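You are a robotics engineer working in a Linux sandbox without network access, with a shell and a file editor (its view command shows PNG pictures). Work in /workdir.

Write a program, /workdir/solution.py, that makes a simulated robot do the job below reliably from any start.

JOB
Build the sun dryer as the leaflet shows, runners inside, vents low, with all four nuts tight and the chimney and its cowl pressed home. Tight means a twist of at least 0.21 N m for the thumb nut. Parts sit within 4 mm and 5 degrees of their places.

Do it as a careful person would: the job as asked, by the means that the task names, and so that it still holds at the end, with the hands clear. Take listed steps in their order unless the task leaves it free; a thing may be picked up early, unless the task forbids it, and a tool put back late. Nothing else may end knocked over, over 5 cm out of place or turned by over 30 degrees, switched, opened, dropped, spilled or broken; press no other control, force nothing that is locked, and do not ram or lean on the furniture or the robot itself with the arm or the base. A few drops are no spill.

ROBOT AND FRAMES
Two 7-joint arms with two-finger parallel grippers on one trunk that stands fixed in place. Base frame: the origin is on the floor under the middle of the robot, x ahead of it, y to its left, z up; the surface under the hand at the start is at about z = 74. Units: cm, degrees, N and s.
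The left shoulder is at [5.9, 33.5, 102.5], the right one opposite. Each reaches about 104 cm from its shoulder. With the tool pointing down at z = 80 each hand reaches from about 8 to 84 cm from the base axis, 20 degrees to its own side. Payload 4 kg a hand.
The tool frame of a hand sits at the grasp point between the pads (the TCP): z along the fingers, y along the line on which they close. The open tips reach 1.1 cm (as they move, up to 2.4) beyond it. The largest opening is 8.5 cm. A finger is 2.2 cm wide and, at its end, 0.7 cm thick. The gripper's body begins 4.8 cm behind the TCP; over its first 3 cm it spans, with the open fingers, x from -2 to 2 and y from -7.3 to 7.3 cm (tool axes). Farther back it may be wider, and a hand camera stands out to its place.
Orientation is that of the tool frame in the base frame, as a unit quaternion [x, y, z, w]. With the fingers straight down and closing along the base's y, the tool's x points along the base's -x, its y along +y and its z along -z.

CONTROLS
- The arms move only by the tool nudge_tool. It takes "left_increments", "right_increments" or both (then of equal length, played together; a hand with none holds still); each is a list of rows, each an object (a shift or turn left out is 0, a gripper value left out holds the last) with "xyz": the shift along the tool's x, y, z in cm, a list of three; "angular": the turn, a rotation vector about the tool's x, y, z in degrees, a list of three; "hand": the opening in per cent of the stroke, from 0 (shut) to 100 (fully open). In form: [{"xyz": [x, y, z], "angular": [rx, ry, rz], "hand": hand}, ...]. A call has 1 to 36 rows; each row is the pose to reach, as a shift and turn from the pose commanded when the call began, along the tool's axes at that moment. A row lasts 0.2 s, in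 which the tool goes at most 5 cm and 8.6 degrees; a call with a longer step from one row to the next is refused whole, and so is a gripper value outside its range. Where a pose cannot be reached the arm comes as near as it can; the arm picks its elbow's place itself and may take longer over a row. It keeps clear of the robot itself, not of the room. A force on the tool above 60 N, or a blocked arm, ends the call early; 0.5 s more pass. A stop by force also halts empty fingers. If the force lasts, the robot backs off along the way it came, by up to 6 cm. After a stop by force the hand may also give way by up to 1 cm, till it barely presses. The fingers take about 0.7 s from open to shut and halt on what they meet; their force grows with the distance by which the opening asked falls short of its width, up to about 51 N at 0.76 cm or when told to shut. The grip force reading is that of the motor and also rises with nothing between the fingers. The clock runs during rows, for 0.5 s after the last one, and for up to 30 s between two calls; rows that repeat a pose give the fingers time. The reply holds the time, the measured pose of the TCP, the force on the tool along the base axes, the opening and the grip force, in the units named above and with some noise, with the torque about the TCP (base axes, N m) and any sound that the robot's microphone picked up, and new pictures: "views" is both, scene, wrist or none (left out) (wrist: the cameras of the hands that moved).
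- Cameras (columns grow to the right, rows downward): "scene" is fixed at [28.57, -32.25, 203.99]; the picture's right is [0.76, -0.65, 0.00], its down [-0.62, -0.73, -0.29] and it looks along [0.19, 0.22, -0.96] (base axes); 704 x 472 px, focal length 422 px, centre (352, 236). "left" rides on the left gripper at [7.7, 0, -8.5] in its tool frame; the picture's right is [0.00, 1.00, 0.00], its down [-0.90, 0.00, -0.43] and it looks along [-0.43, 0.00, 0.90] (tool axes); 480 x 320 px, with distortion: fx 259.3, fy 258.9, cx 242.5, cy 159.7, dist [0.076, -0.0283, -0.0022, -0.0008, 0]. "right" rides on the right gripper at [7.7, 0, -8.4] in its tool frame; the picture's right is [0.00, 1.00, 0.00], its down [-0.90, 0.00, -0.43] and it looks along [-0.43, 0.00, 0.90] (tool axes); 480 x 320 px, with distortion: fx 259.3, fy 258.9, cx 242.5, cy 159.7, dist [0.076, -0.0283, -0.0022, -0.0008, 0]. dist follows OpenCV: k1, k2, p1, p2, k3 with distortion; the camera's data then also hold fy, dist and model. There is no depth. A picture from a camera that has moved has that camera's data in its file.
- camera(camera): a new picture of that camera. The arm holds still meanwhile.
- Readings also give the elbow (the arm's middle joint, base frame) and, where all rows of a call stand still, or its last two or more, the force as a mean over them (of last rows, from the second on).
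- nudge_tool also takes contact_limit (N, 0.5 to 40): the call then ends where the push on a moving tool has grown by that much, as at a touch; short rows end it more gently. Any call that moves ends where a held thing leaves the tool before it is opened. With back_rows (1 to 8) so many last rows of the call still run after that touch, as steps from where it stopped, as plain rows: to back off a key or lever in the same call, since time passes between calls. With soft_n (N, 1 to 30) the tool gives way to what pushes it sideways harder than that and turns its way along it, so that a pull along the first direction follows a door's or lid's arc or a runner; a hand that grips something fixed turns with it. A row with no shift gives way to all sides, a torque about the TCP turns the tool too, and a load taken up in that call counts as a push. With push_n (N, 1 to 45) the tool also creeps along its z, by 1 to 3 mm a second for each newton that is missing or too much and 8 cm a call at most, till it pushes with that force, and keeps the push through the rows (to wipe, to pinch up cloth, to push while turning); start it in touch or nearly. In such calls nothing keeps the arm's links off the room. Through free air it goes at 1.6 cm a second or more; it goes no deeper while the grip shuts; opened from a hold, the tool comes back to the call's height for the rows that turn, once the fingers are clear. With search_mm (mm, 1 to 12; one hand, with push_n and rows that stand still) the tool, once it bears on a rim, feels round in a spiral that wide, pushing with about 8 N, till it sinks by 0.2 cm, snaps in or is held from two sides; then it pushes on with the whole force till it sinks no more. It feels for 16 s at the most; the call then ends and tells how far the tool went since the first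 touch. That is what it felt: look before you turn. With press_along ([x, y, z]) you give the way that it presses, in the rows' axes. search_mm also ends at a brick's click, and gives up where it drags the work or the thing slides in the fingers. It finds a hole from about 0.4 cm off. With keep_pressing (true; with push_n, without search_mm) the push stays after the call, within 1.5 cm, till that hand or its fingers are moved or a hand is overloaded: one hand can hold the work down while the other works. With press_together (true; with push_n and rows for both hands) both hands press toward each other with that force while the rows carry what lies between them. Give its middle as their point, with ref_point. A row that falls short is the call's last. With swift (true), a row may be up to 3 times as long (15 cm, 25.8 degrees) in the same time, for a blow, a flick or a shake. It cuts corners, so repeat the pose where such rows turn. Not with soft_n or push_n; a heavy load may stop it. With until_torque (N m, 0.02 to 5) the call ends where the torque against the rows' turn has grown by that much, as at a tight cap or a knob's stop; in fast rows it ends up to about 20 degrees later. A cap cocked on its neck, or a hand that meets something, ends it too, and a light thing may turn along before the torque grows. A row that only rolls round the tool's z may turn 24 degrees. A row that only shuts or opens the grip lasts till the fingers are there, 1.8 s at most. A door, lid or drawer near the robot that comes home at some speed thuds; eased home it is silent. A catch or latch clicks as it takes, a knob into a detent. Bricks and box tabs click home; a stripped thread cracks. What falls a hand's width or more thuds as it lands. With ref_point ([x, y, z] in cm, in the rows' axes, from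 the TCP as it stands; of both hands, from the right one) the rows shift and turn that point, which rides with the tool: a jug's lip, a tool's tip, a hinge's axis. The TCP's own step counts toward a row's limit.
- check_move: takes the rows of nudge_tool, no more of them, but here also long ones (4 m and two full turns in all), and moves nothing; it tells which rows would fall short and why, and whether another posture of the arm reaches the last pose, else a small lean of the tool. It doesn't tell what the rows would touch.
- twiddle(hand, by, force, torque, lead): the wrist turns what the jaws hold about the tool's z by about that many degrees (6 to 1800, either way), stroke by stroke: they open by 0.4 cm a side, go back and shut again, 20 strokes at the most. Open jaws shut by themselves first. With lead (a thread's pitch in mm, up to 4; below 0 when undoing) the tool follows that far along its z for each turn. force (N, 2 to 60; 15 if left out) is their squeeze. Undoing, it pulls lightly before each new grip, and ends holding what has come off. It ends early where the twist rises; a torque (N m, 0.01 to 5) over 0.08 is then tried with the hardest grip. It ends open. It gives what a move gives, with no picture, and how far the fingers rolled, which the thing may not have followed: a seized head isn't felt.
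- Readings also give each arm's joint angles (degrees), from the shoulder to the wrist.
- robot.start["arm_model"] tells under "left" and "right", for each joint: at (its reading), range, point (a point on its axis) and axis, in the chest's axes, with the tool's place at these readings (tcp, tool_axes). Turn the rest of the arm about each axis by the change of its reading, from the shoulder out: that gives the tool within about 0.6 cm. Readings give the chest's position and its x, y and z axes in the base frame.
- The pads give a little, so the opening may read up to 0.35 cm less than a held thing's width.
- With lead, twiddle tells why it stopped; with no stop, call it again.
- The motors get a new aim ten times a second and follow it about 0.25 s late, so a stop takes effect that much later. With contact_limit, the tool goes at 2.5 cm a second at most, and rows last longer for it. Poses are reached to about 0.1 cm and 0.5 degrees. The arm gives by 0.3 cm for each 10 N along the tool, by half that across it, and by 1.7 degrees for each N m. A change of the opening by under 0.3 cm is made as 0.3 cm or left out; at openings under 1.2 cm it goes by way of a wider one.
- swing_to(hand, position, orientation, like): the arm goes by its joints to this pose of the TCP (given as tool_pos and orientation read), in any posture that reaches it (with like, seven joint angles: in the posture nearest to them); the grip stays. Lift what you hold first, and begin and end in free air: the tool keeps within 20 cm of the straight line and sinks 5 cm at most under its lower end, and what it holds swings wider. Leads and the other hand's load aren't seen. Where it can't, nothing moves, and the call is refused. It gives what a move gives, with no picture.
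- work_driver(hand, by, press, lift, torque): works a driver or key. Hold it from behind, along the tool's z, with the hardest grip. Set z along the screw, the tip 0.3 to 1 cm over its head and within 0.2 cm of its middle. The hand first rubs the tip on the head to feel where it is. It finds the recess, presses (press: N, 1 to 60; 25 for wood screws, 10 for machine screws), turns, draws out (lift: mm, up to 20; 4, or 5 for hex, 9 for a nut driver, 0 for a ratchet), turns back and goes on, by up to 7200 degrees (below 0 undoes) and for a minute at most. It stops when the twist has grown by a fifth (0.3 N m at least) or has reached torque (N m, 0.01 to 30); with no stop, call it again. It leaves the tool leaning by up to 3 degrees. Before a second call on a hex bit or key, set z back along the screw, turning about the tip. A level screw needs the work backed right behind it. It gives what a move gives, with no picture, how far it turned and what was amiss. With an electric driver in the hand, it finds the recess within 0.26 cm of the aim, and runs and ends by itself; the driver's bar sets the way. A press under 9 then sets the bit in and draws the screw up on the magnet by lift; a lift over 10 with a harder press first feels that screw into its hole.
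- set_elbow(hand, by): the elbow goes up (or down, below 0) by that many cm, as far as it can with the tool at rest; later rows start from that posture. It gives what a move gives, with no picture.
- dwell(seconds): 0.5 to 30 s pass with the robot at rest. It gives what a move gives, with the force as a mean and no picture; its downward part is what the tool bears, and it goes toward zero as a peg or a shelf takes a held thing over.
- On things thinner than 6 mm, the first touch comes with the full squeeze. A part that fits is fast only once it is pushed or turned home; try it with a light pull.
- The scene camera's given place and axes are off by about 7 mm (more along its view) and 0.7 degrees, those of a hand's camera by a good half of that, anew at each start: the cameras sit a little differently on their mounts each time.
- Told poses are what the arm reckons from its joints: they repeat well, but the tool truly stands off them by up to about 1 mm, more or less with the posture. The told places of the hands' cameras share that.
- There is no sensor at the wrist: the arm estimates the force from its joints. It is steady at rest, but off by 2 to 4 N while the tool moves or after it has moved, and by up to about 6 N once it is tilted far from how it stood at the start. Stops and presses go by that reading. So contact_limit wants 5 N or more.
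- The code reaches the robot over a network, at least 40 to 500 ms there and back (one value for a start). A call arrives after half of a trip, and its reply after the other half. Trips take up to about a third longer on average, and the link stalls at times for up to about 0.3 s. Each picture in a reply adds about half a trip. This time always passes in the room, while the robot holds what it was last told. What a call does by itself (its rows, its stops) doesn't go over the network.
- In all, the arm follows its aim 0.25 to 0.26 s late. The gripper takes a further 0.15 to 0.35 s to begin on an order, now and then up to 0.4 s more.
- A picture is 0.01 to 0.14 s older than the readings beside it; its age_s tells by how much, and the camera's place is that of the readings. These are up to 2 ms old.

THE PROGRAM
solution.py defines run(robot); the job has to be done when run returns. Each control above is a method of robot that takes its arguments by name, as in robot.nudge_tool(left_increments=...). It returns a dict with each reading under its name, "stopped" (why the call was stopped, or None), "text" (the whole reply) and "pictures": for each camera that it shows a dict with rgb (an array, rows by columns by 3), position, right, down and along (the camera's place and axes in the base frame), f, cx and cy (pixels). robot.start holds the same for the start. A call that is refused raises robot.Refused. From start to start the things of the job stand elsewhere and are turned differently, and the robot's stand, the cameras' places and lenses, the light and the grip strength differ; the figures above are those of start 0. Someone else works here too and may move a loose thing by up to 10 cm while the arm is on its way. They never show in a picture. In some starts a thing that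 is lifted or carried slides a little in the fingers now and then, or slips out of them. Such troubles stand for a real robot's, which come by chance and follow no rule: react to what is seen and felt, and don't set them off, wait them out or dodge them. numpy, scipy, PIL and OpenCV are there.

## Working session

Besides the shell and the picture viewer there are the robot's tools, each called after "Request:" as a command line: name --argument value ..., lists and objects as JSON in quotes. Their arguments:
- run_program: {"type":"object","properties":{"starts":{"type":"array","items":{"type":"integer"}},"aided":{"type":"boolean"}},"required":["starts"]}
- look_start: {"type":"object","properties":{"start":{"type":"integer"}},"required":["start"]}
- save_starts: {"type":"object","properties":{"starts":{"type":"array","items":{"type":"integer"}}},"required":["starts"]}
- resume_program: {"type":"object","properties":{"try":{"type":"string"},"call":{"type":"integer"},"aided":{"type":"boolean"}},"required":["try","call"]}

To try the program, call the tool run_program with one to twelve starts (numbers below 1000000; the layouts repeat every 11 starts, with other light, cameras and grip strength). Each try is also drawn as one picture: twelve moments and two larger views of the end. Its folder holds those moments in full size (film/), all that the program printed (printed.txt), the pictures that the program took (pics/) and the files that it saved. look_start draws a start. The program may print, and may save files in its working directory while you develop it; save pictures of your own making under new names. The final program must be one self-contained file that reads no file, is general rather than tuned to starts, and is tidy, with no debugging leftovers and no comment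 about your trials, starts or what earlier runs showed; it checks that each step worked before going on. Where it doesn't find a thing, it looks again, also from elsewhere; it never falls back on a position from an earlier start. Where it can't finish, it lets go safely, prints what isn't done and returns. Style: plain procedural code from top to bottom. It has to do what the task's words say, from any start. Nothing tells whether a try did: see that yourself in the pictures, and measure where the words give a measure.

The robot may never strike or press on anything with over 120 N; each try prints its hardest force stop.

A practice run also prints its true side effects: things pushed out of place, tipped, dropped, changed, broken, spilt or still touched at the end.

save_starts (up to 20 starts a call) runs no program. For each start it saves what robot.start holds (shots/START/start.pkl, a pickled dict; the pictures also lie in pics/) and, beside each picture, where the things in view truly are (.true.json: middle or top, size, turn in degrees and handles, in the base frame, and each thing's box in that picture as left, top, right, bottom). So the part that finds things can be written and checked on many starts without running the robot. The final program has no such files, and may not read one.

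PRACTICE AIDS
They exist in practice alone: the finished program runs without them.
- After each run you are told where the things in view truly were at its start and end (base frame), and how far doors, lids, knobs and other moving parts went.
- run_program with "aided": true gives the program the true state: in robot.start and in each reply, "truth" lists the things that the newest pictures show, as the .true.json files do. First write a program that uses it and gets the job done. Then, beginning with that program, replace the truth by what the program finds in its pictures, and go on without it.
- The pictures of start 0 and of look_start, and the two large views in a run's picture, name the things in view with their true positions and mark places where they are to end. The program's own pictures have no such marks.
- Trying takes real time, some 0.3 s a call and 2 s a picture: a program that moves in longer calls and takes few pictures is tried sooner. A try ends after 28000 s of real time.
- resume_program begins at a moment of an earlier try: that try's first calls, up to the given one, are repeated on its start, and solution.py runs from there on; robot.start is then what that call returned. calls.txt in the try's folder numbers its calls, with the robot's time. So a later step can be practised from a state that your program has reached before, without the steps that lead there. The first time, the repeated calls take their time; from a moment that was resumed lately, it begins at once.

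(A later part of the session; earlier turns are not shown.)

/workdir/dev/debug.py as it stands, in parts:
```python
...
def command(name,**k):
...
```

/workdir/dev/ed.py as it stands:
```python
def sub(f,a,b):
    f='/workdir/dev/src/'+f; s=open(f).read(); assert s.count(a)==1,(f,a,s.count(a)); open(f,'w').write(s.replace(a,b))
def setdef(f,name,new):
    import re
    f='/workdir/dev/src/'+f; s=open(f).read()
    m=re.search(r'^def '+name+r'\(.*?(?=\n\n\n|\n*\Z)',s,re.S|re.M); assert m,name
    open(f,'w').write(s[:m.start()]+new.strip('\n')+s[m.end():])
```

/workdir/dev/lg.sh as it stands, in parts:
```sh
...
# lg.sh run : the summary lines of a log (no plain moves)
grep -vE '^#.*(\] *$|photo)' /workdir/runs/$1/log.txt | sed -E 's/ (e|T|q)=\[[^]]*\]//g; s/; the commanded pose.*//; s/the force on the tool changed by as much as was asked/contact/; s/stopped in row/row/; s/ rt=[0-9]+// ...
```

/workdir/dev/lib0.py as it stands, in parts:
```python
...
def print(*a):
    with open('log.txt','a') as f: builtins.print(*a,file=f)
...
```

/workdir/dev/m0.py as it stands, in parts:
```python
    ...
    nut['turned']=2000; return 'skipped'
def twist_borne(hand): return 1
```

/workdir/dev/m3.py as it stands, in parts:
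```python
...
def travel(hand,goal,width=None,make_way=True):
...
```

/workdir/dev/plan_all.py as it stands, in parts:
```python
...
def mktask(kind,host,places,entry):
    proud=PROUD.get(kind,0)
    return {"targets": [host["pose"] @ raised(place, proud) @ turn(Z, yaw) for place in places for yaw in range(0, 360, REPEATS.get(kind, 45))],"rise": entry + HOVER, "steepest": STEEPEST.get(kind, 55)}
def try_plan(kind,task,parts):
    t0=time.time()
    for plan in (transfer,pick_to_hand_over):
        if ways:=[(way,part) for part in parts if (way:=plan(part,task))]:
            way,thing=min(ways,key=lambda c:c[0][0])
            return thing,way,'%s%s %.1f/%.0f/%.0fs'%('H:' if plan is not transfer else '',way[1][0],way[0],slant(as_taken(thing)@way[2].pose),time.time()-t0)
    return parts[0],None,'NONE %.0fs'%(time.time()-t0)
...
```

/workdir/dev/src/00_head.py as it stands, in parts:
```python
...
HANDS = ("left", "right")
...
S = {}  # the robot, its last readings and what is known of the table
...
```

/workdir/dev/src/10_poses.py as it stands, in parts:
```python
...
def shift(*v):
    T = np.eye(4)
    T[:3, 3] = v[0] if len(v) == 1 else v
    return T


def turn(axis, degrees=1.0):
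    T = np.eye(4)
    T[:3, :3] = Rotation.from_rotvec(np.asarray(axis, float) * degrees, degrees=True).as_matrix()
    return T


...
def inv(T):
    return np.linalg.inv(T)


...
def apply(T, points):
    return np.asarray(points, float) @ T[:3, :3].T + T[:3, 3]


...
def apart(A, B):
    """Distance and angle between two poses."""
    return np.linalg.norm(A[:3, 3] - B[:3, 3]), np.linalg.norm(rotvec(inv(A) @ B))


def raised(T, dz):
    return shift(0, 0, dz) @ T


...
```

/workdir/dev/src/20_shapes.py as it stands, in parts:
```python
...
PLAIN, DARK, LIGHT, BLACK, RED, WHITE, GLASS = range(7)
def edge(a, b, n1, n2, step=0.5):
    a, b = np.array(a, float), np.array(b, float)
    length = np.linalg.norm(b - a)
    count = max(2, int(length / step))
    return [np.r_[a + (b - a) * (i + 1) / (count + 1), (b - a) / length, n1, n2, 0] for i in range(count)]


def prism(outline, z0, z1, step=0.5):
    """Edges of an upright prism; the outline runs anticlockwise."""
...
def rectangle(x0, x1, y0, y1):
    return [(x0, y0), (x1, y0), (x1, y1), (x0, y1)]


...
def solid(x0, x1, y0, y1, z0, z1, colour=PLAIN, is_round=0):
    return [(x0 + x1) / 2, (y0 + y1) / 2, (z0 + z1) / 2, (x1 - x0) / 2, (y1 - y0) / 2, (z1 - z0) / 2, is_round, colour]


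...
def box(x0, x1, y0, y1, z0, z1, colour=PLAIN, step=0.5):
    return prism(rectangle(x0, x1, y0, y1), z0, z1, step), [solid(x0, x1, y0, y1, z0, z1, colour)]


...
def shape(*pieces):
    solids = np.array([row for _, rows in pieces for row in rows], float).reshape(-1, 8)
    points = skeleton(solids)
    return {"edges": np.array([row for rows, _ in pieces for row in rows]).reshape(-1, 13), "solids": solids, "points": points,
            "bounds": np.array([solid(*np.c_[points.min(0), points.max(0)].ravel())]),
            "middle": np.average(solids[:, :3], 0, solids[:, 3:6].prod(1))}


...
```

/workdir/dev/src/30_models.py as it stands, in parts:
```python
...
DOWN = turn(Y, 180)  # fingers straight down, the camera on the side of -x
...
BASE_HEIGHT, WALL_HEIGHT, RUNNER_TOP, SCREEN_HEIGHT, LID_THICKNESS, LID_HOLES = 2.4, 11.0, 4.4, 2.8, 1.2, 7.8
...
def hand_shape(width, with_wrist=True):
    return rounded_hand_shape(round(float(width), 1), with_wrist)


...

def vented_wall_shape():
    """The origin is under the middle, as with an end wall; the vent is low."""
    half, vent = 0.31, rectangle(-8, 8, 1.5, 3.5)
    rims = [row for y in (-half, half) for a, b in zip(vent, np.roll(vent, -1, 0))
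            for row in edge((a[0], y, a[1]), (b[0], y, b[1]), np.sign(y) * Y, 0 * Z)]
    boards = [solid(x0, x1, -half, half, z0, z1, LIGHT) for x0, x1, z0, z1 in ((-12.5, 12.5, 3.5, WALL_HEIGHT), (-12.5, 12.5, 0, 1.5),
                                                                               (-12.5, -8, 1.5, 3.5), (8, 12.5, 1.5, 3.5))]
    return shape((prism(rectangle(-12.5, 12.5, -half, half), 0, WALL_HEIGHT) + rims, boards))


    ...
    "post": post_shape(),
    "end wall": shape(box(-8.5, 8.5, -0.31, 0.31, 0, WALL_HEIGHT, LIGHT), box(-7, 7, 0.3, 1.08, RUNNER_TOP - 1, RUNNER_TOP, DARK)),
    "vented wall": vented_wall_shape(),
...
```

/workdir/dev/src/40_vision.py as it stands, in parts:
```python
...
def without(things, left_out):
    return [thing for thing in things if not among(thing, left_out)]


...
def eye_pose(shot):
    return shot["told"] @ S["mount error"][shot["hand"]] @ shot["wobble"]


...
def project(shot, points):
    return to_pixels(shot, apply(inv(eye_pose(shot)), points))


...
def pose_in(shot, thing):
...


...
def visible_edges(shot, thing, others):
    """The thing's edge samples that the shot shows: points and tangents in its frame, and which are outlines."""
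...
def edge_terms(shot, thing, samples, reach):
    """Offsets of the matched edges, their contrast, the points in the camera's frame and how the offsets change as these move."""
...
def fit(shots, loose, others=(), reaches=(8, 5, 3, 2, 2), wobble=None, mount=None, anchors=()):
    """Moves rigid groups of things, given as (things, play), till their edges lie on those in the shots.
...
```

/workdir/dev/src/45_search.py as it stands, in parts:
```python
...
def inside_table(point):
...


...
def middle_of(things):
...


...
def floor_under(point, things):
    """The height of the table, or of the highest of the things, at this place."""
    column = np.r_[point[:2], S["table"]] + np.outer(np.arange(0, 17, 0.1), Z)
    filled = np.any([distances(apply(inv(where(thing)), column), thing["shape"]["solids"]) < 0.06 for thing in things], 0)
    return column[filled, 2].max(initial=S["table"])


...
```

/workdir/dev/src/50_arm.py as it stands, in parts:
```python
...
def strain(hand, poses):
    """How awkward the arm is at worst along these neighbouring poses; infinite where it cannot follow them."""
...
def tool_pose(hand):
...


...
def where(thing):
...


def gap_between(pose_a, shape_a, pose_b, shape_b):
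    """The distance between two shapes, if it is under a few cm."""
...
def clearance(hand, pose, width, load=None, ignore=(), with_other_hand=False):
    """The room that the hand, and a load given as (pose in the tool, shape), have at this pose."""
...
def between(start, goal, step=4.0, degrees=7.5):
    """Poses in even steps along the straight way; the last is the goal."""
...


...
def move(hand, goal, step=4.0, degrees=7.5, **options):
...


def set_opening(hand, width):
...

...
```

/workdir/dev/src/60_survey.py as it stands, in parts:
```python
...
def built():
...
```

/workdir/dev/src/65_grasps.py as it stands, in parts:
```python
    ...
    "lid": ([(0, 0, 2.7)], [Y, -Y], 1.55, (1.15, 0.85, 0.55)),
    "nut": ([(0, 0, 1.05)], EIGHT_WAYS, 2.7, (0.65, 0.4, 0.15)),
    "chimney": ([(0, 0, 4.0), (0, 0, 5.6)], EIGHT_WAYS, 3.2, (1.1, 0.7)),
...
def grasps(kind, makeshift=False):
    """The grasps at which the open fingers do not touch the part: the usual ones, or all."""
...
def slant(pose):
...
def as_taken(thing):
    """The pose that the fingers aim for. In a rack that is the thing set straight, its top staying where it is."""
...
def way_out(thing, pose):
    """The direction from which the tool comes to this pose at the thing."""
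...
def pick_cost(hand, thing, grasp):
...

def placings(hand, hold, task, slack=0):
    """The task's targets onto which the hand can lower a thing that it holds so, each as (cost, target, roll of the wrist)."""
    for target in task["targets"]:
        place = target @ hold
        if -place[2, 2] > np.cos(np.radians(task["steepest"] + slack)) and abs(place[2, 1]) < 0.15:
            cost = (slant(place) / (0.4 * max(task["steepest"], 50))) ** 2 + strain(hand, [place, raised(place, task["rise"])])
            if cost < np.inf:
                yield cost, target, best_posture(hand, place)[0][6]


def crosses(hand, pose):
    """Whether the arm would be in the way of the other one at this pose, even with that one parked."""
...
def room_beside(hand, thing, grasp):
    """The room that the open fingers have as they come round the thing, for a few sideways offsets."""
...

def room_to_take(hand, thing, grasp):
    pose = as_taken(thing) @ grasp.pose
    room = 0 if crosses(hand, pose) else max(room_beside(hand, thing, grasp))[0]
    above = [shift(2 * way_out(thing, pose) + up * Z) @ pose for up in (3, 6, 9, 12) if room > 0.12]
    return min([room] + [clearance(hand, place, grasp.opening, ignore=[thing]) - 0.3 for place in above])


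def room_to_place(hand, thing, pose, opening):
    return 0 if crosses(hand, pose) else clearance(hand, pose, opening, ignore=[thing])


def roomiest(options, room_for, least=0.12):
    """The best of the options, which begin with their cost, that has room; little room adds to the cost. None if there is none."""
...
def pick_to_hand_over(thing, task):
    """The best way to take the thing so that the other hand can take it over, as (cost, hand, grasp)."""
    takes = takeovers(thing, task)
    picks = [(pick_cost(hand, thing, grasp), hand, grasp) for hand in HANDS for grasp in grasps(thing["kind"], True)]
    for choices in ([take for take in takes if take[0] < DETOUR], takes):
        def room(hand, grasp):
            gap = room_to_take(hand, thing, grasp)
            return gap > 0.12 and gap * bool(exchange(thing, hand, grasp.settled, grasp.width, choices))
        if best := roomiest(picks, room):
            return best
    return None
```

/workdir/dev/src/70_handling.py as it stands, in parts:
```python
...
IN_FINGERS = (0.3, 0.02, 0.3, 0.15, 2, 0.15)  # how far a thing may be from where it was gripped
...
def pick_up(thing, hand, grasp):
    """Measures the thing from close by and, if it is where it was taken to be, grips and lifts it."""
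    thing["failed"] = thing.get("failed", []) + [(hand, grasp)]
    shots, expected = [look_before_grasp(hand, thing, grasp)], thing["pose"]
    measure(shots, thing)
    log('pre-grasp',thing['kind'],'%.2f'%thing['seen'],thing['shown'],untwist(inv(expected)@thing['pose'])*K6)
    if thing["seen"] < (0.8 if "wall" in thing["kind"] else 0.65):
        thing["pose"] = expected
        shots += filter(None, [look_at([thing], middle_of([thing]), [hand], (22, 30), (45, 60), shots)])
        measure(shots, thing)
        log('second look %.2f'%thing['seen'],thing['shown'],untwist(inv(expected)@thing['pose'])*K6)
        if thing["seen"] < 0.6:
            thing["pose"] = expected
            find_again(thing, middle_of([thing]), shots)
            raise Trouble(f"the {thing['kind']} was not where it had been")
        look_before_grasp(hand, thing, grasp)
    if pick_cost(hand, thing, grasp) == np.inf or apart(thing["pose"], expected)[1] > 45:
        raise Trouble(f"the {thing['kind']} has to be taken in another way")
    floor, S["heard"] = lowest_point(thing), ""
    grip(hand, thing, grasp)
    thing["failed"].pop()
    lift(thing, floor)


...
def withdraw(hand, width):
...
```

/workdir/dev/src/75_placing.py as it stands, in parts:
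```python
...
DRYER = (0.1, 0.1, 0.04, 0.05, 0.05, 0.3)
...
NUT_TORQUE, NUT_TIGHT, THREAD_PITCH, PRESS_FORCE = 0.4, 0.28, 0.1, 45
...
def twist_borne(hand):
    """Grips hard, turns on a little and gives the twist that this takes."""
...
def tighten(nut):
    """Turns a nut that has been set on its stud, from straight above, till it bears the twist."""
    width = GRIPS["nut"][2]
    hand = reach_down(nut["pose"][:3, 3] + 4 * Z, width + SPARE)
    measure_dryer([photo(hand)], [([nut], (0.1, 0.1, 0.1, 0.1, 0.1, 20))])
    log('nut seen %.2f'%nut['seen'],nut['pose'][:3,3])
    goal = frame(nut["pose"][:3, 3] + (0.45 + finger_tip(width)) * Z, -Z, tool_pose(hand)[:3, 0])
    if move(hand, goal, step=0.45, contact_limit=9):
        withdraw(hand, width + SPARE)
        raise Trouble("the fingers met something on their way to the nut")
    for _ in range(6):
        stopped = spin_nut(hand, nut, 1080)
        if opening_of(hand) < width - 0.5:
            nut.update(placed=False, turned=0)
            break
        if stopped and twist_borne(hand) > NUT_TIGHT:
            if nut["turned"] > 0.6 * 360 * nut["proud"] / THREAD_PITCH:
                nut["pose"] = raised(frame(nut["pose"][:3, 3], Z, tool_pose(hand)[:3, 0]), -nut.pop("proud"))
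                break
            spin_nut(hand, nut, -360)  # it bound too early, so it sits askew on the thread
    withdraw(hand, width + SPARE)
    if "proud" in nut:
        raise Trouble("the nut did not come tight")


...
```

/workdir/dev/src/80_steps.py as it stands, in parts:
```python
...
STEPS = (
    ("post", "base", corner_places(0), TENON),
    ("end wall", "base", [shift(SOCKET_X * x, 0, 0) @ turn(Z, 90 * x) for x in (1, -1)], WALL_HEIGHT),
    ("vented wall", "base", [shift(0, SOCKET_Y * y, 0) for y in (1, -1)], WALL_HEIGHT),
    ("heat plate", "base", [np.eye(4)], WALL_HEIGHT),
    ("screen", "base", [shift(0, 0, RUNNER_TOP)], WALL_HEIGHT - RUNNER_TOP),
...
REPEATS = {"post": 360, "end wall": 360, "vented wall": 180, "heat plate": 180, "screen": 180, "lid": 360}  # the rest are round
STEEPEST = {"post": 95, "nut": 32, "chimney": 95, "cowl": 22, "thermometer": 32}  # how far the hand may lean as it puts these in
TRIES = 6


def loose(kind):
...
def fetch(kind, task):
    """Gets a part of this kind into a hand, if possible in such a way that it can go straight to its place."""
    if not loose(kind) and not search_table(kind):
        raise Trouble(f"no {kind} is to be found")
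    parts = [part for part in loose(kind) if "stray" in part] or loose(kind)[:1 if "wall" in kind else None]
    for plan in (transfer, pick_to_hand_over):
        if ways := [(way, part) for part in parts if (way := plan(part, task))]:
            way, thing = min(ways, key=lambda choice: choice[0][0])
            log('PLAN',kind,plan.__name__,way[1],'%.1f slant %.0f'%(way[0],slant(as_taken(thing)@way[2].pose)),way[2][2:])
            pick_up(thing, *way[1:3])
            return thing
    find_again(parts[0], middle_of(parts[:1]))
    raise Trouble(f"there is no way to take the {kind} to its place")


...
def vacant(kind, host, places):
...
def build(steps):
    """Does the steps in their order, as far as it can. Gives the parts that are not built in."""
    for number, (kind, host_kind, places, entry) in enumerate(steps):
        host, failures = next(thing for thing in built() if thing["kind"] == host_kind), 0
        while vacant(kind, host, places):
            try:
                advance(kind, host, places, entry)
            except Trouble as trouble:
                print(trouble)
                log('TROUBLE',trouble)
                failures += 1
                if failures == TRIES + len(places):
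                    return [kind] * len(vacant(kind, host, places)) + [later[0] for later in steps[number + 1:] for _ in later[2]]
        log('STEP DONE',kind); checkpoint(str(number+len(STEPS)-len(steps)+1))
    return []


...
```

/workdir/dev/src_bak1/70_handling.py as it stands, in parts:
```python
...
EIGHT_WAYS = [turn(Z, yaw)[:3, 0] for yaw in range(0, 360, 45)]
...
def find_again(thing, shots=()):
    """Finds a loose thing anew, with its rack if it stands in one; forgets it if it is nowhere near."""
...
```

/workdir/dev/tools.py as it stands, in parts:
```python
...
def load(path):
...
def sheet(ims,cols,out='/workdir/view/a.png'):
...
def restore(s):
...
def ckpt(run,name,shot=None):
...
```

View /workdir/view/a.png

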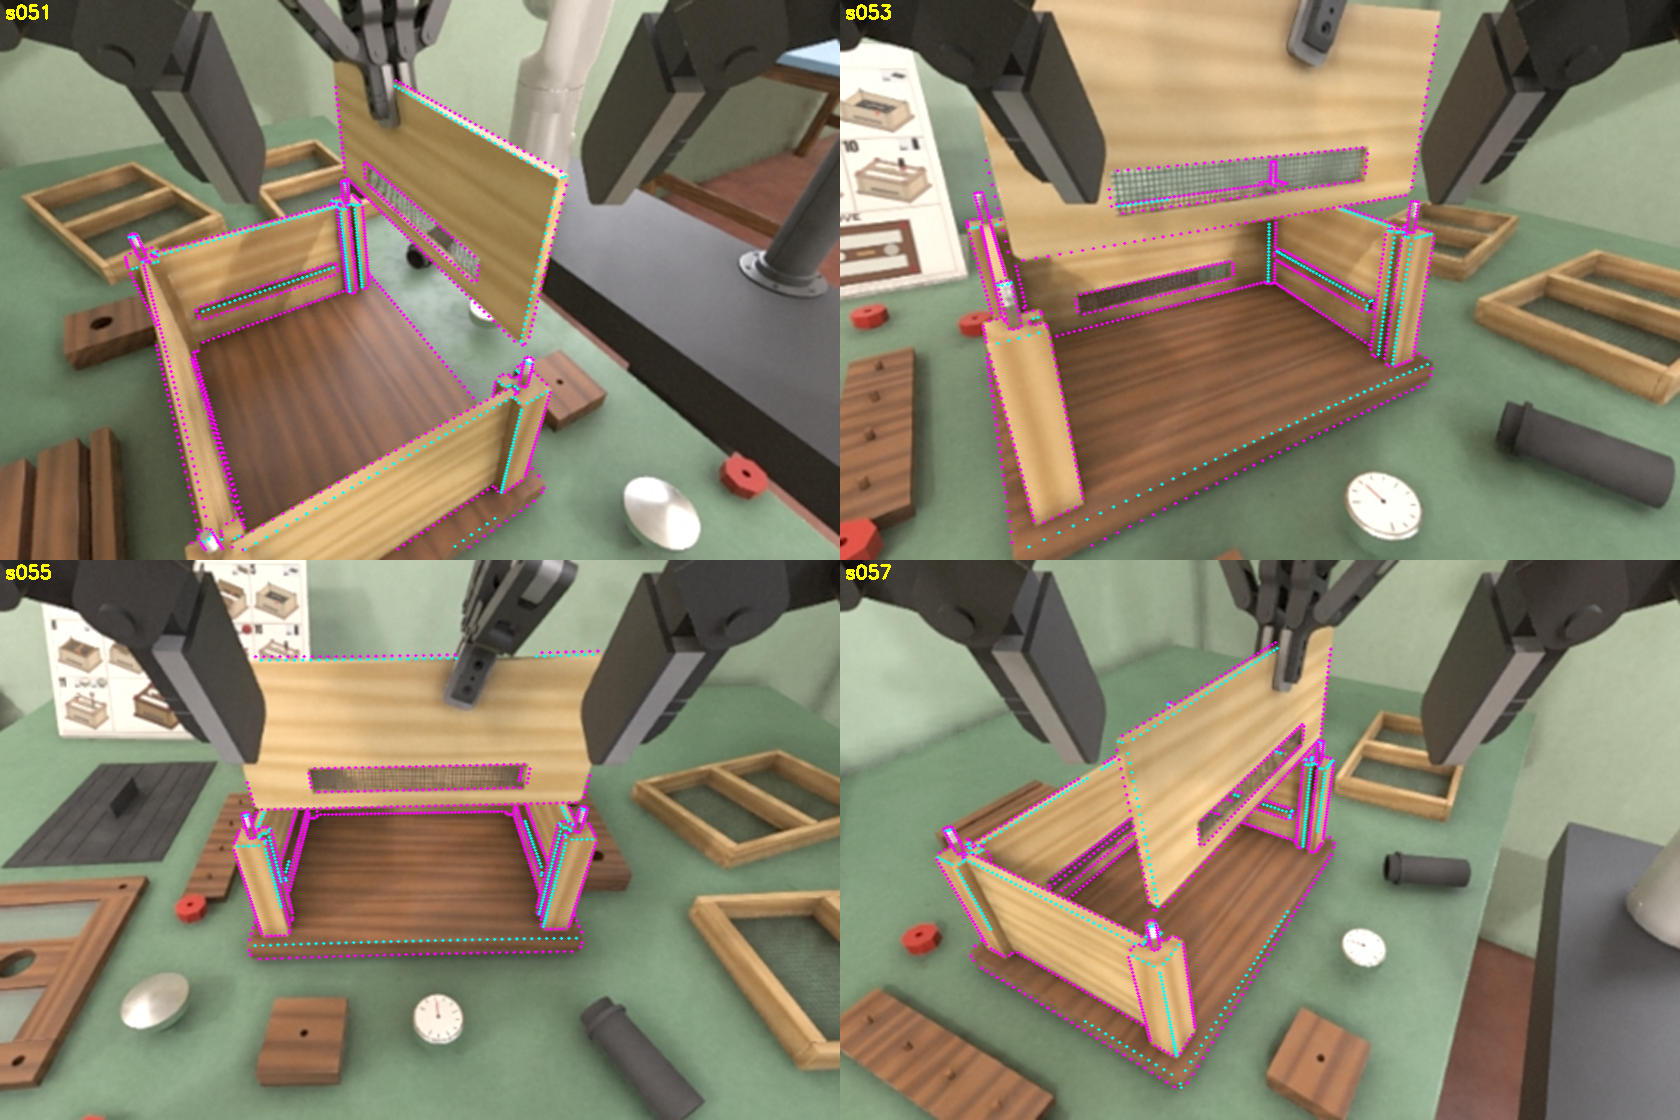

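```bash
cd /workdir; cat > dev/t.py <<'E'
from plan_all import *
import re
def log(*a,**k): pass
out={}
for run in sorted(glob.glob('/workdir/runs/02[34]_*')):
    L=open(run+'/log.txt').read().split('\n')
    for i,l in enumerate(L):
        if l.startswith('in hand 2'):
            ph=[int(re.search(r's(\d+)$',x).group(1)) for x in L[max(0,i-8):i] if ' photo ' in x][-2:]
            d=pickle.load(open(f'{run}/s{ph[1]:03d}.pkl','rb'))
            k=next(t['kind'] for t in d['things'] if t.get('hand'))
            if 'wall' not in k: continue
            s0,s=[load(f'{run}/s{n:03d}') for n in ph]; th=restore(s); t=next(t for t in th if t.get('hand')); S['base']=th[0]
            fit([s0,s],[([t],IN_FINGERS)],S['things'],(10,7,4,3,2,1.5))
            fit([s0,s],[(built(),DRYER),([t],IN_FINGERS)],S['things'],(8,6,4,3,2,1.5),(0.1,0.1,0.1,0.2,0.2,0.2))
            sm=visible_edges(s,t,th); off,c,seen,slope=edge_terms(s,t,sm,3); R=(inv(eye_pose(s))@pose_in(s,t))[:3,:3]; sl=slope@R; P=sm[0]; half=t['shape']['bounds'][0,3]
            r=[]
            for sel,ax,sg in ((np.abs(P[:,0]-half)<.01,0,1),(np.abs(P[:,0]+half)<.01,0,-1),(np.abs(P[:,0]-8)<.01,0,1),(np.abs(P[:,0]+8)<.01,0,-1),(np.abs(P[:,2])<.01,2,-1),(np.abs(P[:,2]-11)<.01,2,1)):
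                m=sel&(c>4)&sm[2]&(np.abs(sm[1][:,ax])<.1)&(np.abs(sl[:,ax])>3)
                r.append(np.median(sg*off[m]/sl[m,ax]) if m.sum()>2 else np.nan)
            nxt=next(x for x in L[i:] if x.startswith('lowered'))
            out.setdefault(k,[]).append(r+[not nxt.startswith('lowered False')])
for k,v in out.items():
    v=np.array(v); print(k,len(v),'fail',v[:,-1].sum(),np.nanmedian(v[:,:6],0),np.nanstd(v[:,:6],0),'sum ends',np.nanmedian(v[:,0]+v[:,1]),np.nanstd(v[:,0]+v[:,1]),'vent',np.nanmedian(v[:,2]+v[:,3]),'height',np.nanmedian(v[:,4]+v[:,5]),np.isfinite(v[:,0]+v[:,1]).sum())
E
cd dev; python3 t.py 2>&1 | grep -v -i warn
```

```text
  v=np.array(v); print(k,len(v),'fail',v[:,-1].sum(),np.nanmedian(v[:,:6],0),np.nanstd(v[:,:6],0),'sum ends',np.nanmedian(v[:,0]+v[:,1]),np.nanstd(v[:,0]+v[:,1]),'vent',np.nanmedian(v[:,2]+v[:,3]),'height',np.nanmedian(v[:,4]+v[:,5]),np.isfinite(v[:,0]+v[:,1]).sum())
  var = nanvar(a, axis=axis, dtype=dtype, out=out, ddof=ddof,
end wall 26 fail 3.0 [-0.005 -0.001    nan    nan -0.057 -0.005] [0.037 0.069   nan   nan 0.07  0.015] sum ends -0.038585041259312086 0.08766202196354518 vent nan height -0.08452800407979784 21
vented wall 29 fail 6.0 [-0.002  0.001 -0.01  -0.101 -0.032 -0.039] [0.034 0.061 0.041 0.086 0.084 0.061] sum ends -0.02732698707297116 0.10156484766781523 vent -0.15214933227185837 height -0.11558414273821949 5
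```

```bash
cd /workdir; cat > dev/e1.py <<'E'
exec(open('/workdir/dev/ed.py').read())
setdef('30_models.py','vented_wall_shape','''
def vented_wall_shape():
    """The origin is under the middle, as with an end wall. The vent is low; its mesh blurs its short sides."""
    half, top = 0.31, WALL_HEIGHT - 0.1
    rims = [row for y in (-half, half) for z in (1.5, 3.5) for row in edge((-8, y, z), (8, y, z), np.sign(y) * Y, 0 * Z)]
    boards = [solid(x0, x1, -half, half, z0, z1, LIGHT) for x0, x1, z0, z1 in
              ((-12.5, 12.5, 3.5, top), (-12.5, 12.5, 0, 1.5), (-12.5, -8, 1.5, 3.5), (8, 12.5, 1.5, 3.5))]
    return shape((prism(rectangle(-12.5, 12.5, -half, half), 0, top) + rims, boards + [solid(-8, 8, -0.05, 0.05, 1.5, 3.5)]))
''')
sub('30_models.py','''shape(box(-8.5, 8.5, -0.31, 0.31, 0, WALL_HEIGHT, LIGHT), box(''','''shape(box(-8.5, 8.5, -0.31, 0.31, 0, WALL_HEIGHT - 0.1, LIGHT),
                      box(''')
E
python3 dev/e1.py; cat > dev/t.py <<'E'
from plan_all import *
import re,plan_all
plan_all.log=lambda *a,**k:None
for run in sorted(glob.glob('/workdir/runs/02[34]_*')):
    L=open(run+'/log.txt').read().split('\n'); o=[]
    for i,l in enumerate(L):
        if l.startswith('in hand 2'):
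            ph=[int(re.search(r's(\d+)$',x).group(1)) for x in L[max(0,i-8):i] if ' photo ' in x][-2:]
            d=pickle.load(open(f'{run}/s{ph[1]:03d}.pkl','rb'))
            k=next(t['kind'] for t in d['things'] if t.get('hand'))
            if 'wall' not in k: continue
            s0,s=[load(f'{run}/s{n:03d}') for n in ph]; th=restore(s); t=next(t for t in th if t.get('hand')); S['base']=th[0]
            fit([s0,s],[([t],IN_FINGERS)],S['things'],(10,7,4,3,2,1.5))
            fit([s0,s],[(built(),DRYER),([t],IN_FINGERS)],S['things'],(8,6,4,3,2,1.5),(0.1,0.1,0.1,0.2,0.2,0.2))
            j=next(j for j in range(i,len(L)) if L[j].startswith('lowered')); ok=L[j].startswith('lowered False')
            mv=[x for x in L[i:j] if '/lower ' in x][0]
            p=np.array(eval(re.search(r' p=(\[[^]]*\])',mv).group(1))); e=np.array(eval(re.search(r' e=(\[[^]]*\])',mv).group(1)))
            # where the new estimate says the wall's foot was during the first lowering move (shift only)
            T=tool_pose(t['hand']); c=(T[:3,3]-p)*[1,1,0]
            W=shift(-c)@where(t); top=apply(inv(S['base']['pose']),apply(W,(0,0,0))); al=top[1] if k=='end wall' else top[0]; ac=abs(top[0])-13.2 if k=='end wall' else abs(top[1])-9.2
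            o.append('%s%s %.2f/%.2f'%(k[0],'' if ok else 'X',al,ac))
    print(run[-11:],' | '.join(o))
E
cd dev; python3 t.py 2>&1 | grep -v -i warn
```

```text
023_start23 e 0.02/0.13 | eX -0.04/0.01 | e -0.17/-0.06 | v 0.15/-0.00 | v 0.13/0.04
023_start24 e 0.03/-0.03
023_start27 e 0.11/0.05 | e 0.05/0.11 | v 0.10/0.14 | v -0.01/0.06
023_start28 e -0.10/-0.00 | e 0.22/0.08 | v 0.00/0.07 | vX -0.06/-0.04 | v -0.16/0.05
023_start30 e 0.12/0.08 | e 0.00/0.14 | v -0.01/-0.00 | v 0.06/0.09
023_start31 e -0.04/-0.07 | eX 0.01/0.07 | e 0.10/0.02 | v 0.03/0.02 | v -0.08/0.11 | v -0.07/-0.04
024_start33 e 0.08/0.02 | eX 0.26/0.03 | e 0.02/-0.01 | v -0.13/0.15 | v -0.09/0.06
024_start34 e 0.00/-0.02 | e 0.31/0.01 | v 0.03/0.04 | vX 0.05/0.08 | vX -0.15/0.00 | vX -0.02/-0.04 | vX 0.09/-0.01 | v -0.02/-0.12
024_start35 e 0.09/-0.03 | e 0.05/0.00 | v 0.01/0.03 | v -0.08/-0.09
024_start36 e 0.10/0.02 | e 0.03/0.03 | v -0.06/0.00 | v -0.04/0.07
024_start37 e 0.05/0.01 | e 0.03/-0.01 | v -0.11/-0.04 | v -0.25/0.02
024_start38 e 0.10/-0.04 | e -0.04/0.04 | vX -0.03/0.04 | v -0.18/-0.02 | v 0.01/-0.01
```

```bash
cd /workdir; grep -B22 -A14 "did not come tight" runs/024_start33/log.txt | sed -E 's/ (e|q)=\[[^]]*\]//g; s/ rt=[0-9]+//; s/advance.tighten.//' | cut -c1-330 | tail -30; for r in 33 34 35 37 38; do grep -E "spin_nut" runs/024_start$r/log.txt | grep -oE "fingers rolled: [-0-9.]+" | awk '{printf "%s ",$3}'; echo;  grep -E "twist_borne [lr] nudge n=4" runs/024_start$r/log.txt | grep -oE "T=\[[^]]*\]" | awk '{printf "%s ",$3}'; echo; done
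```

```text
#325 t=1192.2 spin_nut r twidd n=0 {'by': 1080, 'lead': 1.0, 'torque': 0.4} p=[38.92, 2.48, 91.51]  F=[1.7, 0.2, 0.5] T=[-0.17, 0.19, 0.07] w=4.08  fingers rolled: 720.0 strokes: 5
#326 t=1254.6 spin_nut r twidd n=0 {'by': 1080, 'lead': 1.0, 'torque': 0.4} p=[39.01, 2.51, 91.42]  F=[1.3, -2.0, 1.0] T=[0.21, 0.08, -0.03] w=4.08 the twist at the wrist rose to the torque asked for fingers rolled: 463.0 strokes: 6
#328 t=1257.7 tighten/twist_borne/set_opening r nudge n=1  p=[39.01, 2.51, 91.42] F=[0.5, -2.6, 2.3] T=[0.38, 0.04, 0.1] w=2.68 
#329 t=1259.4 twist_borne r nudge n=4  p=[39.01, 2.52, 91.42] F=[1.1, -2.1, 0.0] T=[0.51, -0.25, 0.1] w=2.68 
#330 t=1272.1 spin_nut r twidd n=0 {'by': 1080, 'lead': 1.0, 'torque': 0.4} p=[38.99, 2.53, 91.42]  F=[1.4, -1.3, 0.6] T=[0.19, 0.14, 0.16] w=4.08 the twist at the wrist rose to the torque asked for fingers rolled: 12.0 strokes: 2
#332 t=1275.2 tighten/twist_borne/set_opening r nudge n=1  p=[38.99, 2.53, 91.42] F=[1.5, -1.5, 0.5] T=[0.34, -0.16, 0.02] w=2.68 
#333 t=1276.8 twist_borne r nudge n=4  p=[38.99, 2.54, 91.42] F=[3.7, -0.7, 0.6] T=[0.28, 0.49, 0.37] w=2.68 
#334 t=1289.0 spin_nut r twidd n=0 {'by': 1080, 'lead': 1.0, 'torque': 0.4} p=[39.0, 2.6, 91.42]  F=[1.2, -0.2, -0.2] T=[-0.05, 0.19, 0.04] w=4.08 the twist at the wrist rose to the torque asked for fingers rolled: 1.0 strokes: 2
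#336 t=1292.1 tighten/twist_borne/set_opening r nudge n=1  p=[39.0, 2.6, 91.42] F=[2.6, 0.4, -0.1] T=[-0.09, 0.53, 0.04] w=2.68 
#337 t=1294.5 twist_borne r nudge n=4  p=[38.99, 2.62, 91.42] F=[5.1, 3.0, -1.1] T=[0.07, 0.73, 0.07] w=2.68 
#338 t=1306.3 spin_nut r twidd n=0 {'by': 1080, 'lead': 1.0, 'torque': 0.4} p=[39.0, 2.59, 91.43]  F=[1.0, -0.8, 0.9] T=[0.14, 0.15, 0.07] w=4.08 the twist at the wrist rose to the torque asked for fingers rolled: 1.0 strokes: 2
#340 t=1309.4 tighten/twist_borne/set_opening r nudge n=1  p=[39.0, 2.58, 91.43] F=[0.5, -1.2, 0.8] T=[0.27, -0.22, -0.06] w=2.68 
#341 t=1311.1 twist_borne r nudge n=4  p=[39.0, 2.61, 91.43] F=[1.8, -0.6, 0.8] T=[0.2, -0.09, 0.31] w=2.68 
#342 t=1312.5 tighten/withdraw/set_opening r nudge n=1  p=[39.0, 2.6, 91.42] F=[1.1, -0.9, 0.8] T=[0.15, 0.1, 0.05] w=4.21 
#343 t=1314.2 withdraw r nudge n=4  p=[38.94, 2.59, 96.52] F=[1.3, -1.3, -1.6] T=[0.11, 0.22, 0.09] w=4.21 
TROUBLE the nut did not come tight
#344 t=1317.0 tighten/reach_down/travel r nudge n=9  p=[39.04, 2.45, 95.15] F=[0.4, 2.9, 1.2] T=[-0.41, 0.13, 0.04] w=4.21 
#345 photo right s087
nut seen 0.48 [39.15  2.34 88.95]
#346 t=1320.1 build/r nudge n=8 {'contact_limit': 9} p=[39.14, 2.48, 91.72] F=[1.4, -0.3, 2.9] T=[0.08, 0.14, 0.0] w=4.21 
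#347 t=1334.5 spin_nut r twidd n=0 {'by': 1080, 'lead': 1.0, 'torque': 0.4} p=[39.01, 2.38, 91.74]  F=[1.3, 0.5, -0.3] T=[-0.04, 0.18, 0.07] w=4.29 the twist at the wrist rose to the torque asked for fingers rolled: 22.0 strokes: 2
#349 t=1337.5 tighten/twist_borne/set_opening r nudge n=1  p=[39.02, 2.38, 91.74] F=[0.7, 0.3, 1.7] T=[-0.17, 0.35, 0.17] w=2.68 
#350 t=1339.2 twist_borne r nudge n=4  p=[39.01, 2.41, 91.74] F=[1.3, 0.3, 0.6] T=[-0.02, 0.4, 0.56] w=2.68 
#351 t=1340.7 tighten/withdraw/set_opening r nudge n=1  p=[39.0, 2.41, 91.73] F=[1.1, 0.5, -0.4] T=[-0.06, 0.17, 0.04] w=4.21 
#352 t=1342.4 withdraw r nudge n=4  p=[38.99, 2.4, 96.78] F=[0.4, -0.3, 1.9] T=[0.08, 0.21, -0.05] w=4.21 
PLAN nut transfer left 1.6 slant 15 (2.7, 4.2, 0.75, 0.4)
#353 t=1345.8 pick_up/look_before_grasp/travel l nudge n=12  p=[77.82, 19.36, 83.86] F=[2.3, 2.2, -2.3] T=[-0.28, 0.16, 0.04] w=8.53 
#354 photo left s088
pre-grasp nut 0.82 35.0 [-0.15  0.11 -0.   -0.    0.01 11.48]
#355 t=1348.0 fetch/pick_up/grip l nudge n=3  p=[77.86, 19.31, 80.45] F=[1.7, 0.9, -1.3] T=[-0.24, -0.04, 0.02] w=4.24 
960.0 720.0 501.0 870.0 720.0 624.0 970.0 720.0 463.0 12.0 1.0 1.0 22.0 800.0 890.0 450.0 
0.3] 0.43] 0.1] 0.37] 0.07] 0.31] 0.56] 0.57] 
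900.0 900.0 373.0 870.0 720.0 593.0 860.0 720.0 615.0 1.0 870.0 720.0 579.0 11.0 
0.3] 0.48] 0.21] 0.55] -0.06] 0.43] 
880.0 720.0 593.0 890.0 720.0 578.0 1.0 2.0 1.0 830.0 730.0 617.0 11.0 940.0 730.0 470.0 1.0 1.0 
0.5] 0.0] -0.03] 0.13] 0.62] 0.07] 0.4] 0.04] 0.22] 0.59] 
880.0 900.0 412.0 930.0 720.0 515.0 10.0 1010.0 720.0 425.0 1010.0 720.0 464.0 1.0 
0.12] 0.17] 0.37] 0.38] 0.12] 0.34] 
860.0 720.0 628.0 880.0 720.0 578.0 21.0 1010.0 720.0 463.0 1.0 
0.32] 0.28] 0.52] 0.61] 0.64] 
```

```bash
cd /workdir; grep -l "PLAN vented wall.*(1.5," runs/02*/log.txt; grep -h -A12 "PLAN vented wall.*(1.5," runs/02*/log.txt | sed -E 's/ (e|q|T)=\[[^]]*\]//g; s/ rt=[0-9]+//' | cut -c1-200 | head -30; cat > dev/t.py <<'E'
from plan_all import *
ims=[]
for run,n in (('024_start34',53),('024_start34',51),('023_start23',None)):
    if n is None:
        L=open(f'/workdir/runs/{run}/log.txt').read().split('\n'); i=next(i for i,l in enumerate(L) if l.startswith('FOUND AGAIN vented')); n=int(next(l for l in L[i:] if ' photo ' in l)[-3:])
    s=load(f'/workdir/runs/{run}/s{n:03d}'); th=restore(s); t=next(t for t in th if t['kind']=='vented wall' and (t.get('hand') or t.get('stray')))
    for x in (-7,7):
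        m=project(s,apply(pose_in(s,t),(x,0,2.5))); ims.append(cv2.resize(cv2.getRectSubPix(s['rgb'][:,:,::-1].astype(np.uint8),(70,70),tuple(map(float,m)))[::-1,::-1],(420,420),interpolation=cv2.INTER_CUBIC))
sheet(ims,3)
E
cd dev; python3 t.py
```

```text
runs/023_start23/log.txt
PLAN vented wall pick_to_hand_over right 2.6 slant 0 (1.5, 3.0, 0.75, 1.0)
#163 t=337.2 travel/travel/set_opening r nudge n=1  p=[71.78, -19.01, 94.82] F=[-0.3, 1.3, 1.7] w=6.48 
#164 t=341.4 travel/travel/park l nudge n=13  p=[48.04, 45.87, 105.89] F=[0.4, -1.8, -2.4] w=8.53 
#165 t=343.6 look_before_grasp/travel/travel r nudge n=8  p=[72.03, -7.92, 86.14] F=[-0.7, 1.3, 1.9] w=6.48 
#166 photo right s047
pre-grasp vented wall 0.76 163.0 [-0.08 -0.05  0.01  0.13  0.1   0.11]
#167 t=347.8 look_at/travel/travel r nudge n=16  p=[62.17, -10.81, 87.11] F=[1.4, 0.4, 0.2] w=8.5 
#168 photo right s048
second look 0.87 370.0 [-0.05 -0.15 -0.02 -0.87  0.24 -0.04]
#169 t=349.2 travel/travel/set_opening r nudge n=1  p=[62.17, -10.79, 87.0] F=[0.4, 0.0, 0.8] w=6.48 
#170 t=352.7 look_before_grasp/travel/travel r nudge n=14  p=[72.03, -7.87, 86.03] F=[-0.6, -0.7, 1.8] w=6.48 
#171 photo right s049
#172 t=354.0 fetch/pick_up/grip r nudge n=3  p=[71.62, -7.97, 82.54] F=[0.4, 0.7, 2.4] w=2.99 
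```

View /workdir/view/a.png

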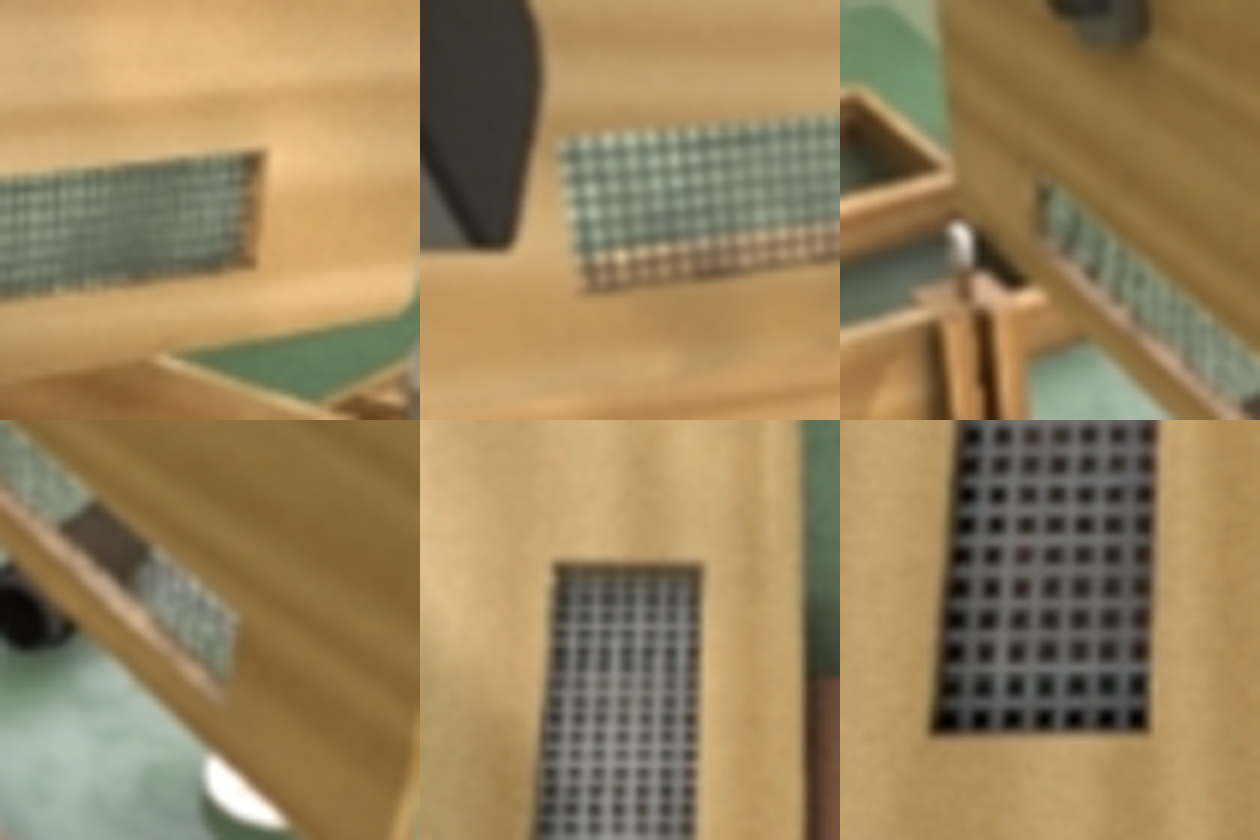

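```bash
cd /workdir; grep -h -A6 "^#172 " runs/023_start23/log.txt | sed -E 's/ (q|T)=\[[^]]*\]//g; s/ rt=[0-9]+//' | cut -c1-260; python3 - <<'E'
import pickle,numpy as np
d=pickle.load(open('/workdir/runs/023_start23/s049.pkl','rb'))
print([(t['name'],t['centre'],t.get('tilt')) for t in d['truth'] if 'vented' in t['name']])
print([t['pose'].round(2) for t in d['things'] if t.get('stray')])
E
```

```text
#172 t=354.0 fetch/pick_up/grip r nudge n=3  p=[71.62, -7.97, 82.54] e=[0.03, -0.07, 0.11, 0.25, 0.14, 0.27] F=[0.4, 0.7, 2.4] w=2.99 
#173 t=356.4 fetch/pick_up/grip r nudge n=8 {'contact_limit': 9} p=[71.63, -7.85, 79.52] e=[0.04, 0.05, 0.49, -0.07, -0.02, -0.05] F=[-1.0, -0.8, 9.5] w=2.99 
#174 t=357.6 fetch/pick_up/grip r nudge n=3  p=[72.03, -7.74, 79.53] e=[-0.06, 0.14, 0.51, 0.01, 0.06, -0.05] F=[-3.9, -2.4, 13.9] w=3.02 
#175 t=359.0 pick_up/grip/set_opening r nudge n=1  p=[72.3, -7.78, 79.57] e=[0.27, -0.04, 0.04, 0.01, -0.81, -0.0] F=[-2.6, -1.3, 12.1] w=0.0 
#176 t=360.7 pick_up/grip/set_opening r nudge n=1  p=[72.27, -7.79, 79.56] e=[-0.03, -0.01, -0.01, 0.0, 0.0, -0.0] F=[-0.9, 0.0, -0.1] w=2.99 
#177 t=361.6 fetch/pick_up/grip r nudge n=1  p=[72.19, -7.9, 82.5] e=[-0.08, -0.11, -1.06, -0.17, 0.48, 0.0] F=[-0.8, 0.0, 1.2] w=2.99 
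TROUBLE the fingers closed to 0.0 cm on the vented wall
[('vented wall', [67.3, -8.0, 76.9], 90), ('vented wall', [78.8, -8.4, 80.3], 0)]
[array([[ 3.000e-02,  1.000e-02, -1.000e+00,  7.281e+01],
       [-1.000e+00, -0.000e+00, -3.000e-02, -7.850e+00],
       [-0.000e+00,  1.000e+00,  1.000e-02,  7.677e+01],
       [ 0.000e+00,  0.000e+00,  0.000e+00,  1.000e+00]])]
```

```bash
cd /workdir; cat > dev/e1.py <<'E'
exec(open('/workdir/dev/ed.py').read())
sub('65_grasps.py','EIGHT_WAYS, 2.7, (0.65, 0.4, 0.15)),','EIGHT_WAYS, 2.7, (0.65, 0.4, 0.15, -0.1)),')
sub('80_steps.py','"nut": 32,','"nut": 48,')
sub('80_steps.py','TRIES = 6\n','TRIES = 9  # for each part\n')
setdef('65_grasps.py','room_to_take','''
def room_to_take(hand, thing, grasp):
    """The room that the hand has as it comes, closes and lifts."""
    pose = as_taken(thing) @ grasp.pose
    room = 0 if crosses(hand, pose) else max(room_beside(hand, thing, grasp))[0]
    if room <= 0:
        return room
    above = shift(2 * way_out(thing, pose)) @ pose
    return min(room, *(clearance(hand, raised(pose, up), grasp.width, ignore=[thing]) for up in (0, 2, 4)),
               *(clearance(hand, raised(above, up), grasp.opening, ignore=[thing]) - 0.3 for up in (3, 6, 9, 12)))
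''')
sub('65_grasps.py','''    picks = [(pick_cost(hand, thing, grasp), hand, grasp) for hand in HANDS for grasp in grasps(thing["kind"], True)]
    for choices''','''    for choices''')
sub('65_grasps.py','if best := roomiest(picks, room):','if best := roomiest(picks(thing), room):')
sub('65_grasps.py','''def placings(''','''def picks(thing):
    return [(pick_cost(hand, thing, grasp), hand, grasp) for hand in HANDS for grasp in grasps(thing["kind"], True)]


def placings(''')
sub('70_handling.py','''    if pick_cost(hand, thing, grasp) == np.inf or apart(thing["pose"], expected)[1] > 45:
        raise''','''    if pick_cost(hand, thing, grasp) == np.inf or room_to_take(hand, thing, grasp) < 0.05 or apart(thing["pose"], expected)[1] > 45:
        thing["failed"].pop()
        raise''')
sub('45_search.py','np.arange(0, 17, 0.1)','np.arange(0, 24, 0.1)')
setdef('75_placing.py','twist_borne','''
def bears_twist(hand):
    """Grips hard and turns on in small steps. Says whether the nut holds against that as a tight one does."""
    idle = command("dwell", seconds=0.5)[hand + "_wrist_torque"][2]
    set_opening(hand, 0)
    step = {hand + "_increments": [{"angular": [0, 0, 3]}] * 4}
    return any(command("nudge_tool", **step)[hand + "_wrist_torque"][2] - idle > NUT_TIGHT for _ in range(4))
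''')
sub('75_placing.py','twist_borne(hand) > NUT_TIGHT','bears_twist(hand)')
setdef('75_placing.py','press','''
def pressing(hand, force):
    return {"push_n": force, "press_along": (tool_pose(hand)[:3, :3].T @ -Z).tolist()}


def press(hand, force, rows=2, **options):
    command("nudge_tool", **{hand + "_increments": [{}] * rows}, **pressing(hand, force), **options)
''')
open('/workdir/dev/src/77_sliding.py','w').write('''# ---------------------------------------------------------------- sliding a thing out of a tight spot

def slides(thing):
    """The shifts by which the thing can be slid over what it lies on."""
    others, middle = without(S["things"], [thing]), middle_of([thing])

    def gap(way):
        return min(gap_between(shift(way + 0.4 * Z) @ thing["pose"], thing["shape"], where(other), other["shape"]) for other in others)
    for way in np.array(EIGHT_WAYS) @ S["base"]["pose"][:3, :3].T:
        for distance in range(2, 15, 2):
            ahead = middle + (distance + 1) * way
            level = abs(floor_under(ahead, others) - floor_under(middle, others)) < 0.3
            if not level or inside_table(ahead) < 3 or gap(distance * way) < min(gap(0 * way), 0.3) - 0.1:
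                break
            yield distance * way


def cost_after(thing, way):
    """How awkward the thing is to take once it has been slid that way."""
    start, thing["pose"] = thing["pose"], shift(way) @ thing["pose"]
    best = roomiest(picks(thing), lambda hand, grasp: room_to_take(hand, thing, grasp), 0.25)
    thing["pose"] = start
    return best[0] + np.linalg.norm(way) / 5 if best else np.inf


def best_touch(thing, way):
    """The best pose in which shut fingers rest on the thing and can go that way with it, as (cost, hand, pose)."""
    top, options = np.r_[middle_of([thing])[:2], floor_under(middle_of([thing]), [thing])], []
    for hand, lean, yaw, roll in itertools.product(HANDS, range(0, 61, 15), range(0, 360, 30), range(0, 360, 45)):
        pose = turn(Z, yaw) @ turn(Y, lean) @ turn(Z, roll) @ DOWN
        points = apply(pose, hand_shape(0)["points"])
        pose = shift(top - points[points[:, 2] < points[:, 2].min() + 0.05].mean(0)) @ pose
        options.append(((lean / 30) ** 2 + strain(hand, [raised(pose, 3), pose, shift(way) @ pose]), hand, pose))

    def room(hand, pose):
        places = between(pose, shift(way) @ pose, 2) + [raised(pose, up) for up in (0, 3, 6, 9, 12)]
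        return 0 if crosses(hand, pose) else min(clearance(hand, place, 0, ignore=[thing]) for place in places)
    return roomiest(options, room, 0.3)


def slide_free(thing):
    """Draws a thing that cannot be taken where it lies, with the finger tips on its top, to where it can."""
    thing["stray"] = True
    for cost, way in sorted(((cost_after(thing, way), way) for way in list(slides(thing))), key=lambda choice: choice[0]):
        if touch := cost < np.inf and best_touch(thing, way):
            _, hand, pose = touch
            log('SLIDE',thing['kind'],way,hand,'%.1f %.1f slant %.0f'%(cost,touch[0],slant(pose)))
            set_opening(hand, 0)
            travel(hand, raised(pose, 3))
            if move(hand, raised(pose, -0.8), step=0.3, contact_limit=6):
                move(hand, shift(way) @ tool_pose(hand), step=0.6, **pressing(hand, 8))
                thing["pose"] = shift(way) @ thing["pose"]
            withdraw(hand, 0)
            return
''')
sub('80_steps.py','''    find_again(parts[0], middle_of(parts[:1]))
''','''    if "rack" not in parts[0]:
        slide_free(parts[0])
    find_again(parts[0], middle_of(parts[:1]))
''')
sub('80_steps.py','''        host, failures = next(thing for thing in built() if thing["kind"] == host_kind), 0
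        while vacant(kind, host, places):
''','''        host, failures = next(thing for thing in built() if thing["kind"] == host_kind), collections.Counter()
        while left := len(vacant(kind, host, places)):
''')
sub('80_steps.py','''                failures += 1
                if failures == TRIES + len(places):
                    return [kind] * len(vacant(kind, host, places)) +''','''                failures[left] += 1
                if failures[left] == TRIES:
                    return [kind] * left +''')
E
python3 dev/e1.py; sed -i 's/def twist_borne(hand): return 1/def bears_twist(hand): return True/' dev/m0.py; cat > dev/t.py <<'E'
from plan_all import *
ckpt('024_start38','7'); 
t=min(loose('nut'),key=lambda t:abs(t['pose'][0,3]-70.4)); k=7; _,hk,places,entry=STEPS[k]; task=mktask('nut',S['base'],places,entry)
for pl in places:
    print(try_plan('nut',mktask('nut',S['base'],[pl],entry),[t])[2])
def plan_slide(thing):
    thing['stray']=True; t0=time.time()
    for cost, way in sorted(((cost_after(thing, way), way) for way in list(slides(thing))), key=lambda choice: choice[0]):
        if touch := cost < np.inf and best_touch(thing, way): return way.round(1),round(cost,1),touch[1],round(touch[0],1),round(slant(touch[2])),'%.0fs'%(time.time()-t0)
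    return None,'%.0fs'%(time.time()-t0)
for p in ((70.4,-1.9),(68.1,-3),(42,-10),(55,3.6),(52,-30.6)):
    t['pose'][:2,3]=p; t['stray']=True; print(p,try_plan('nut',task,[t])[2],plan_slide(t),flush=True)
ckpt('023_start24','1'); s=load('/workdir/runs/023_start24/s039'); th=restore(s); S['base']=th[0]; t=next(t for t in th if t.get('stray')); print(t['kind'],plan_slide(t))
E
cd dev; python3 t.py
```

```text
NONE 52s
NONE 50s
NONE 41s
NONE 35s
(70.4, -1.9) NONE 49s (array([ 4., -0.,  0.]), np.float64(1.9), 'left', 2.2, 45, '185s')
Still running in the background as job /tmp/bash_jobs.1000/f350d658729b (pid 9236).
```

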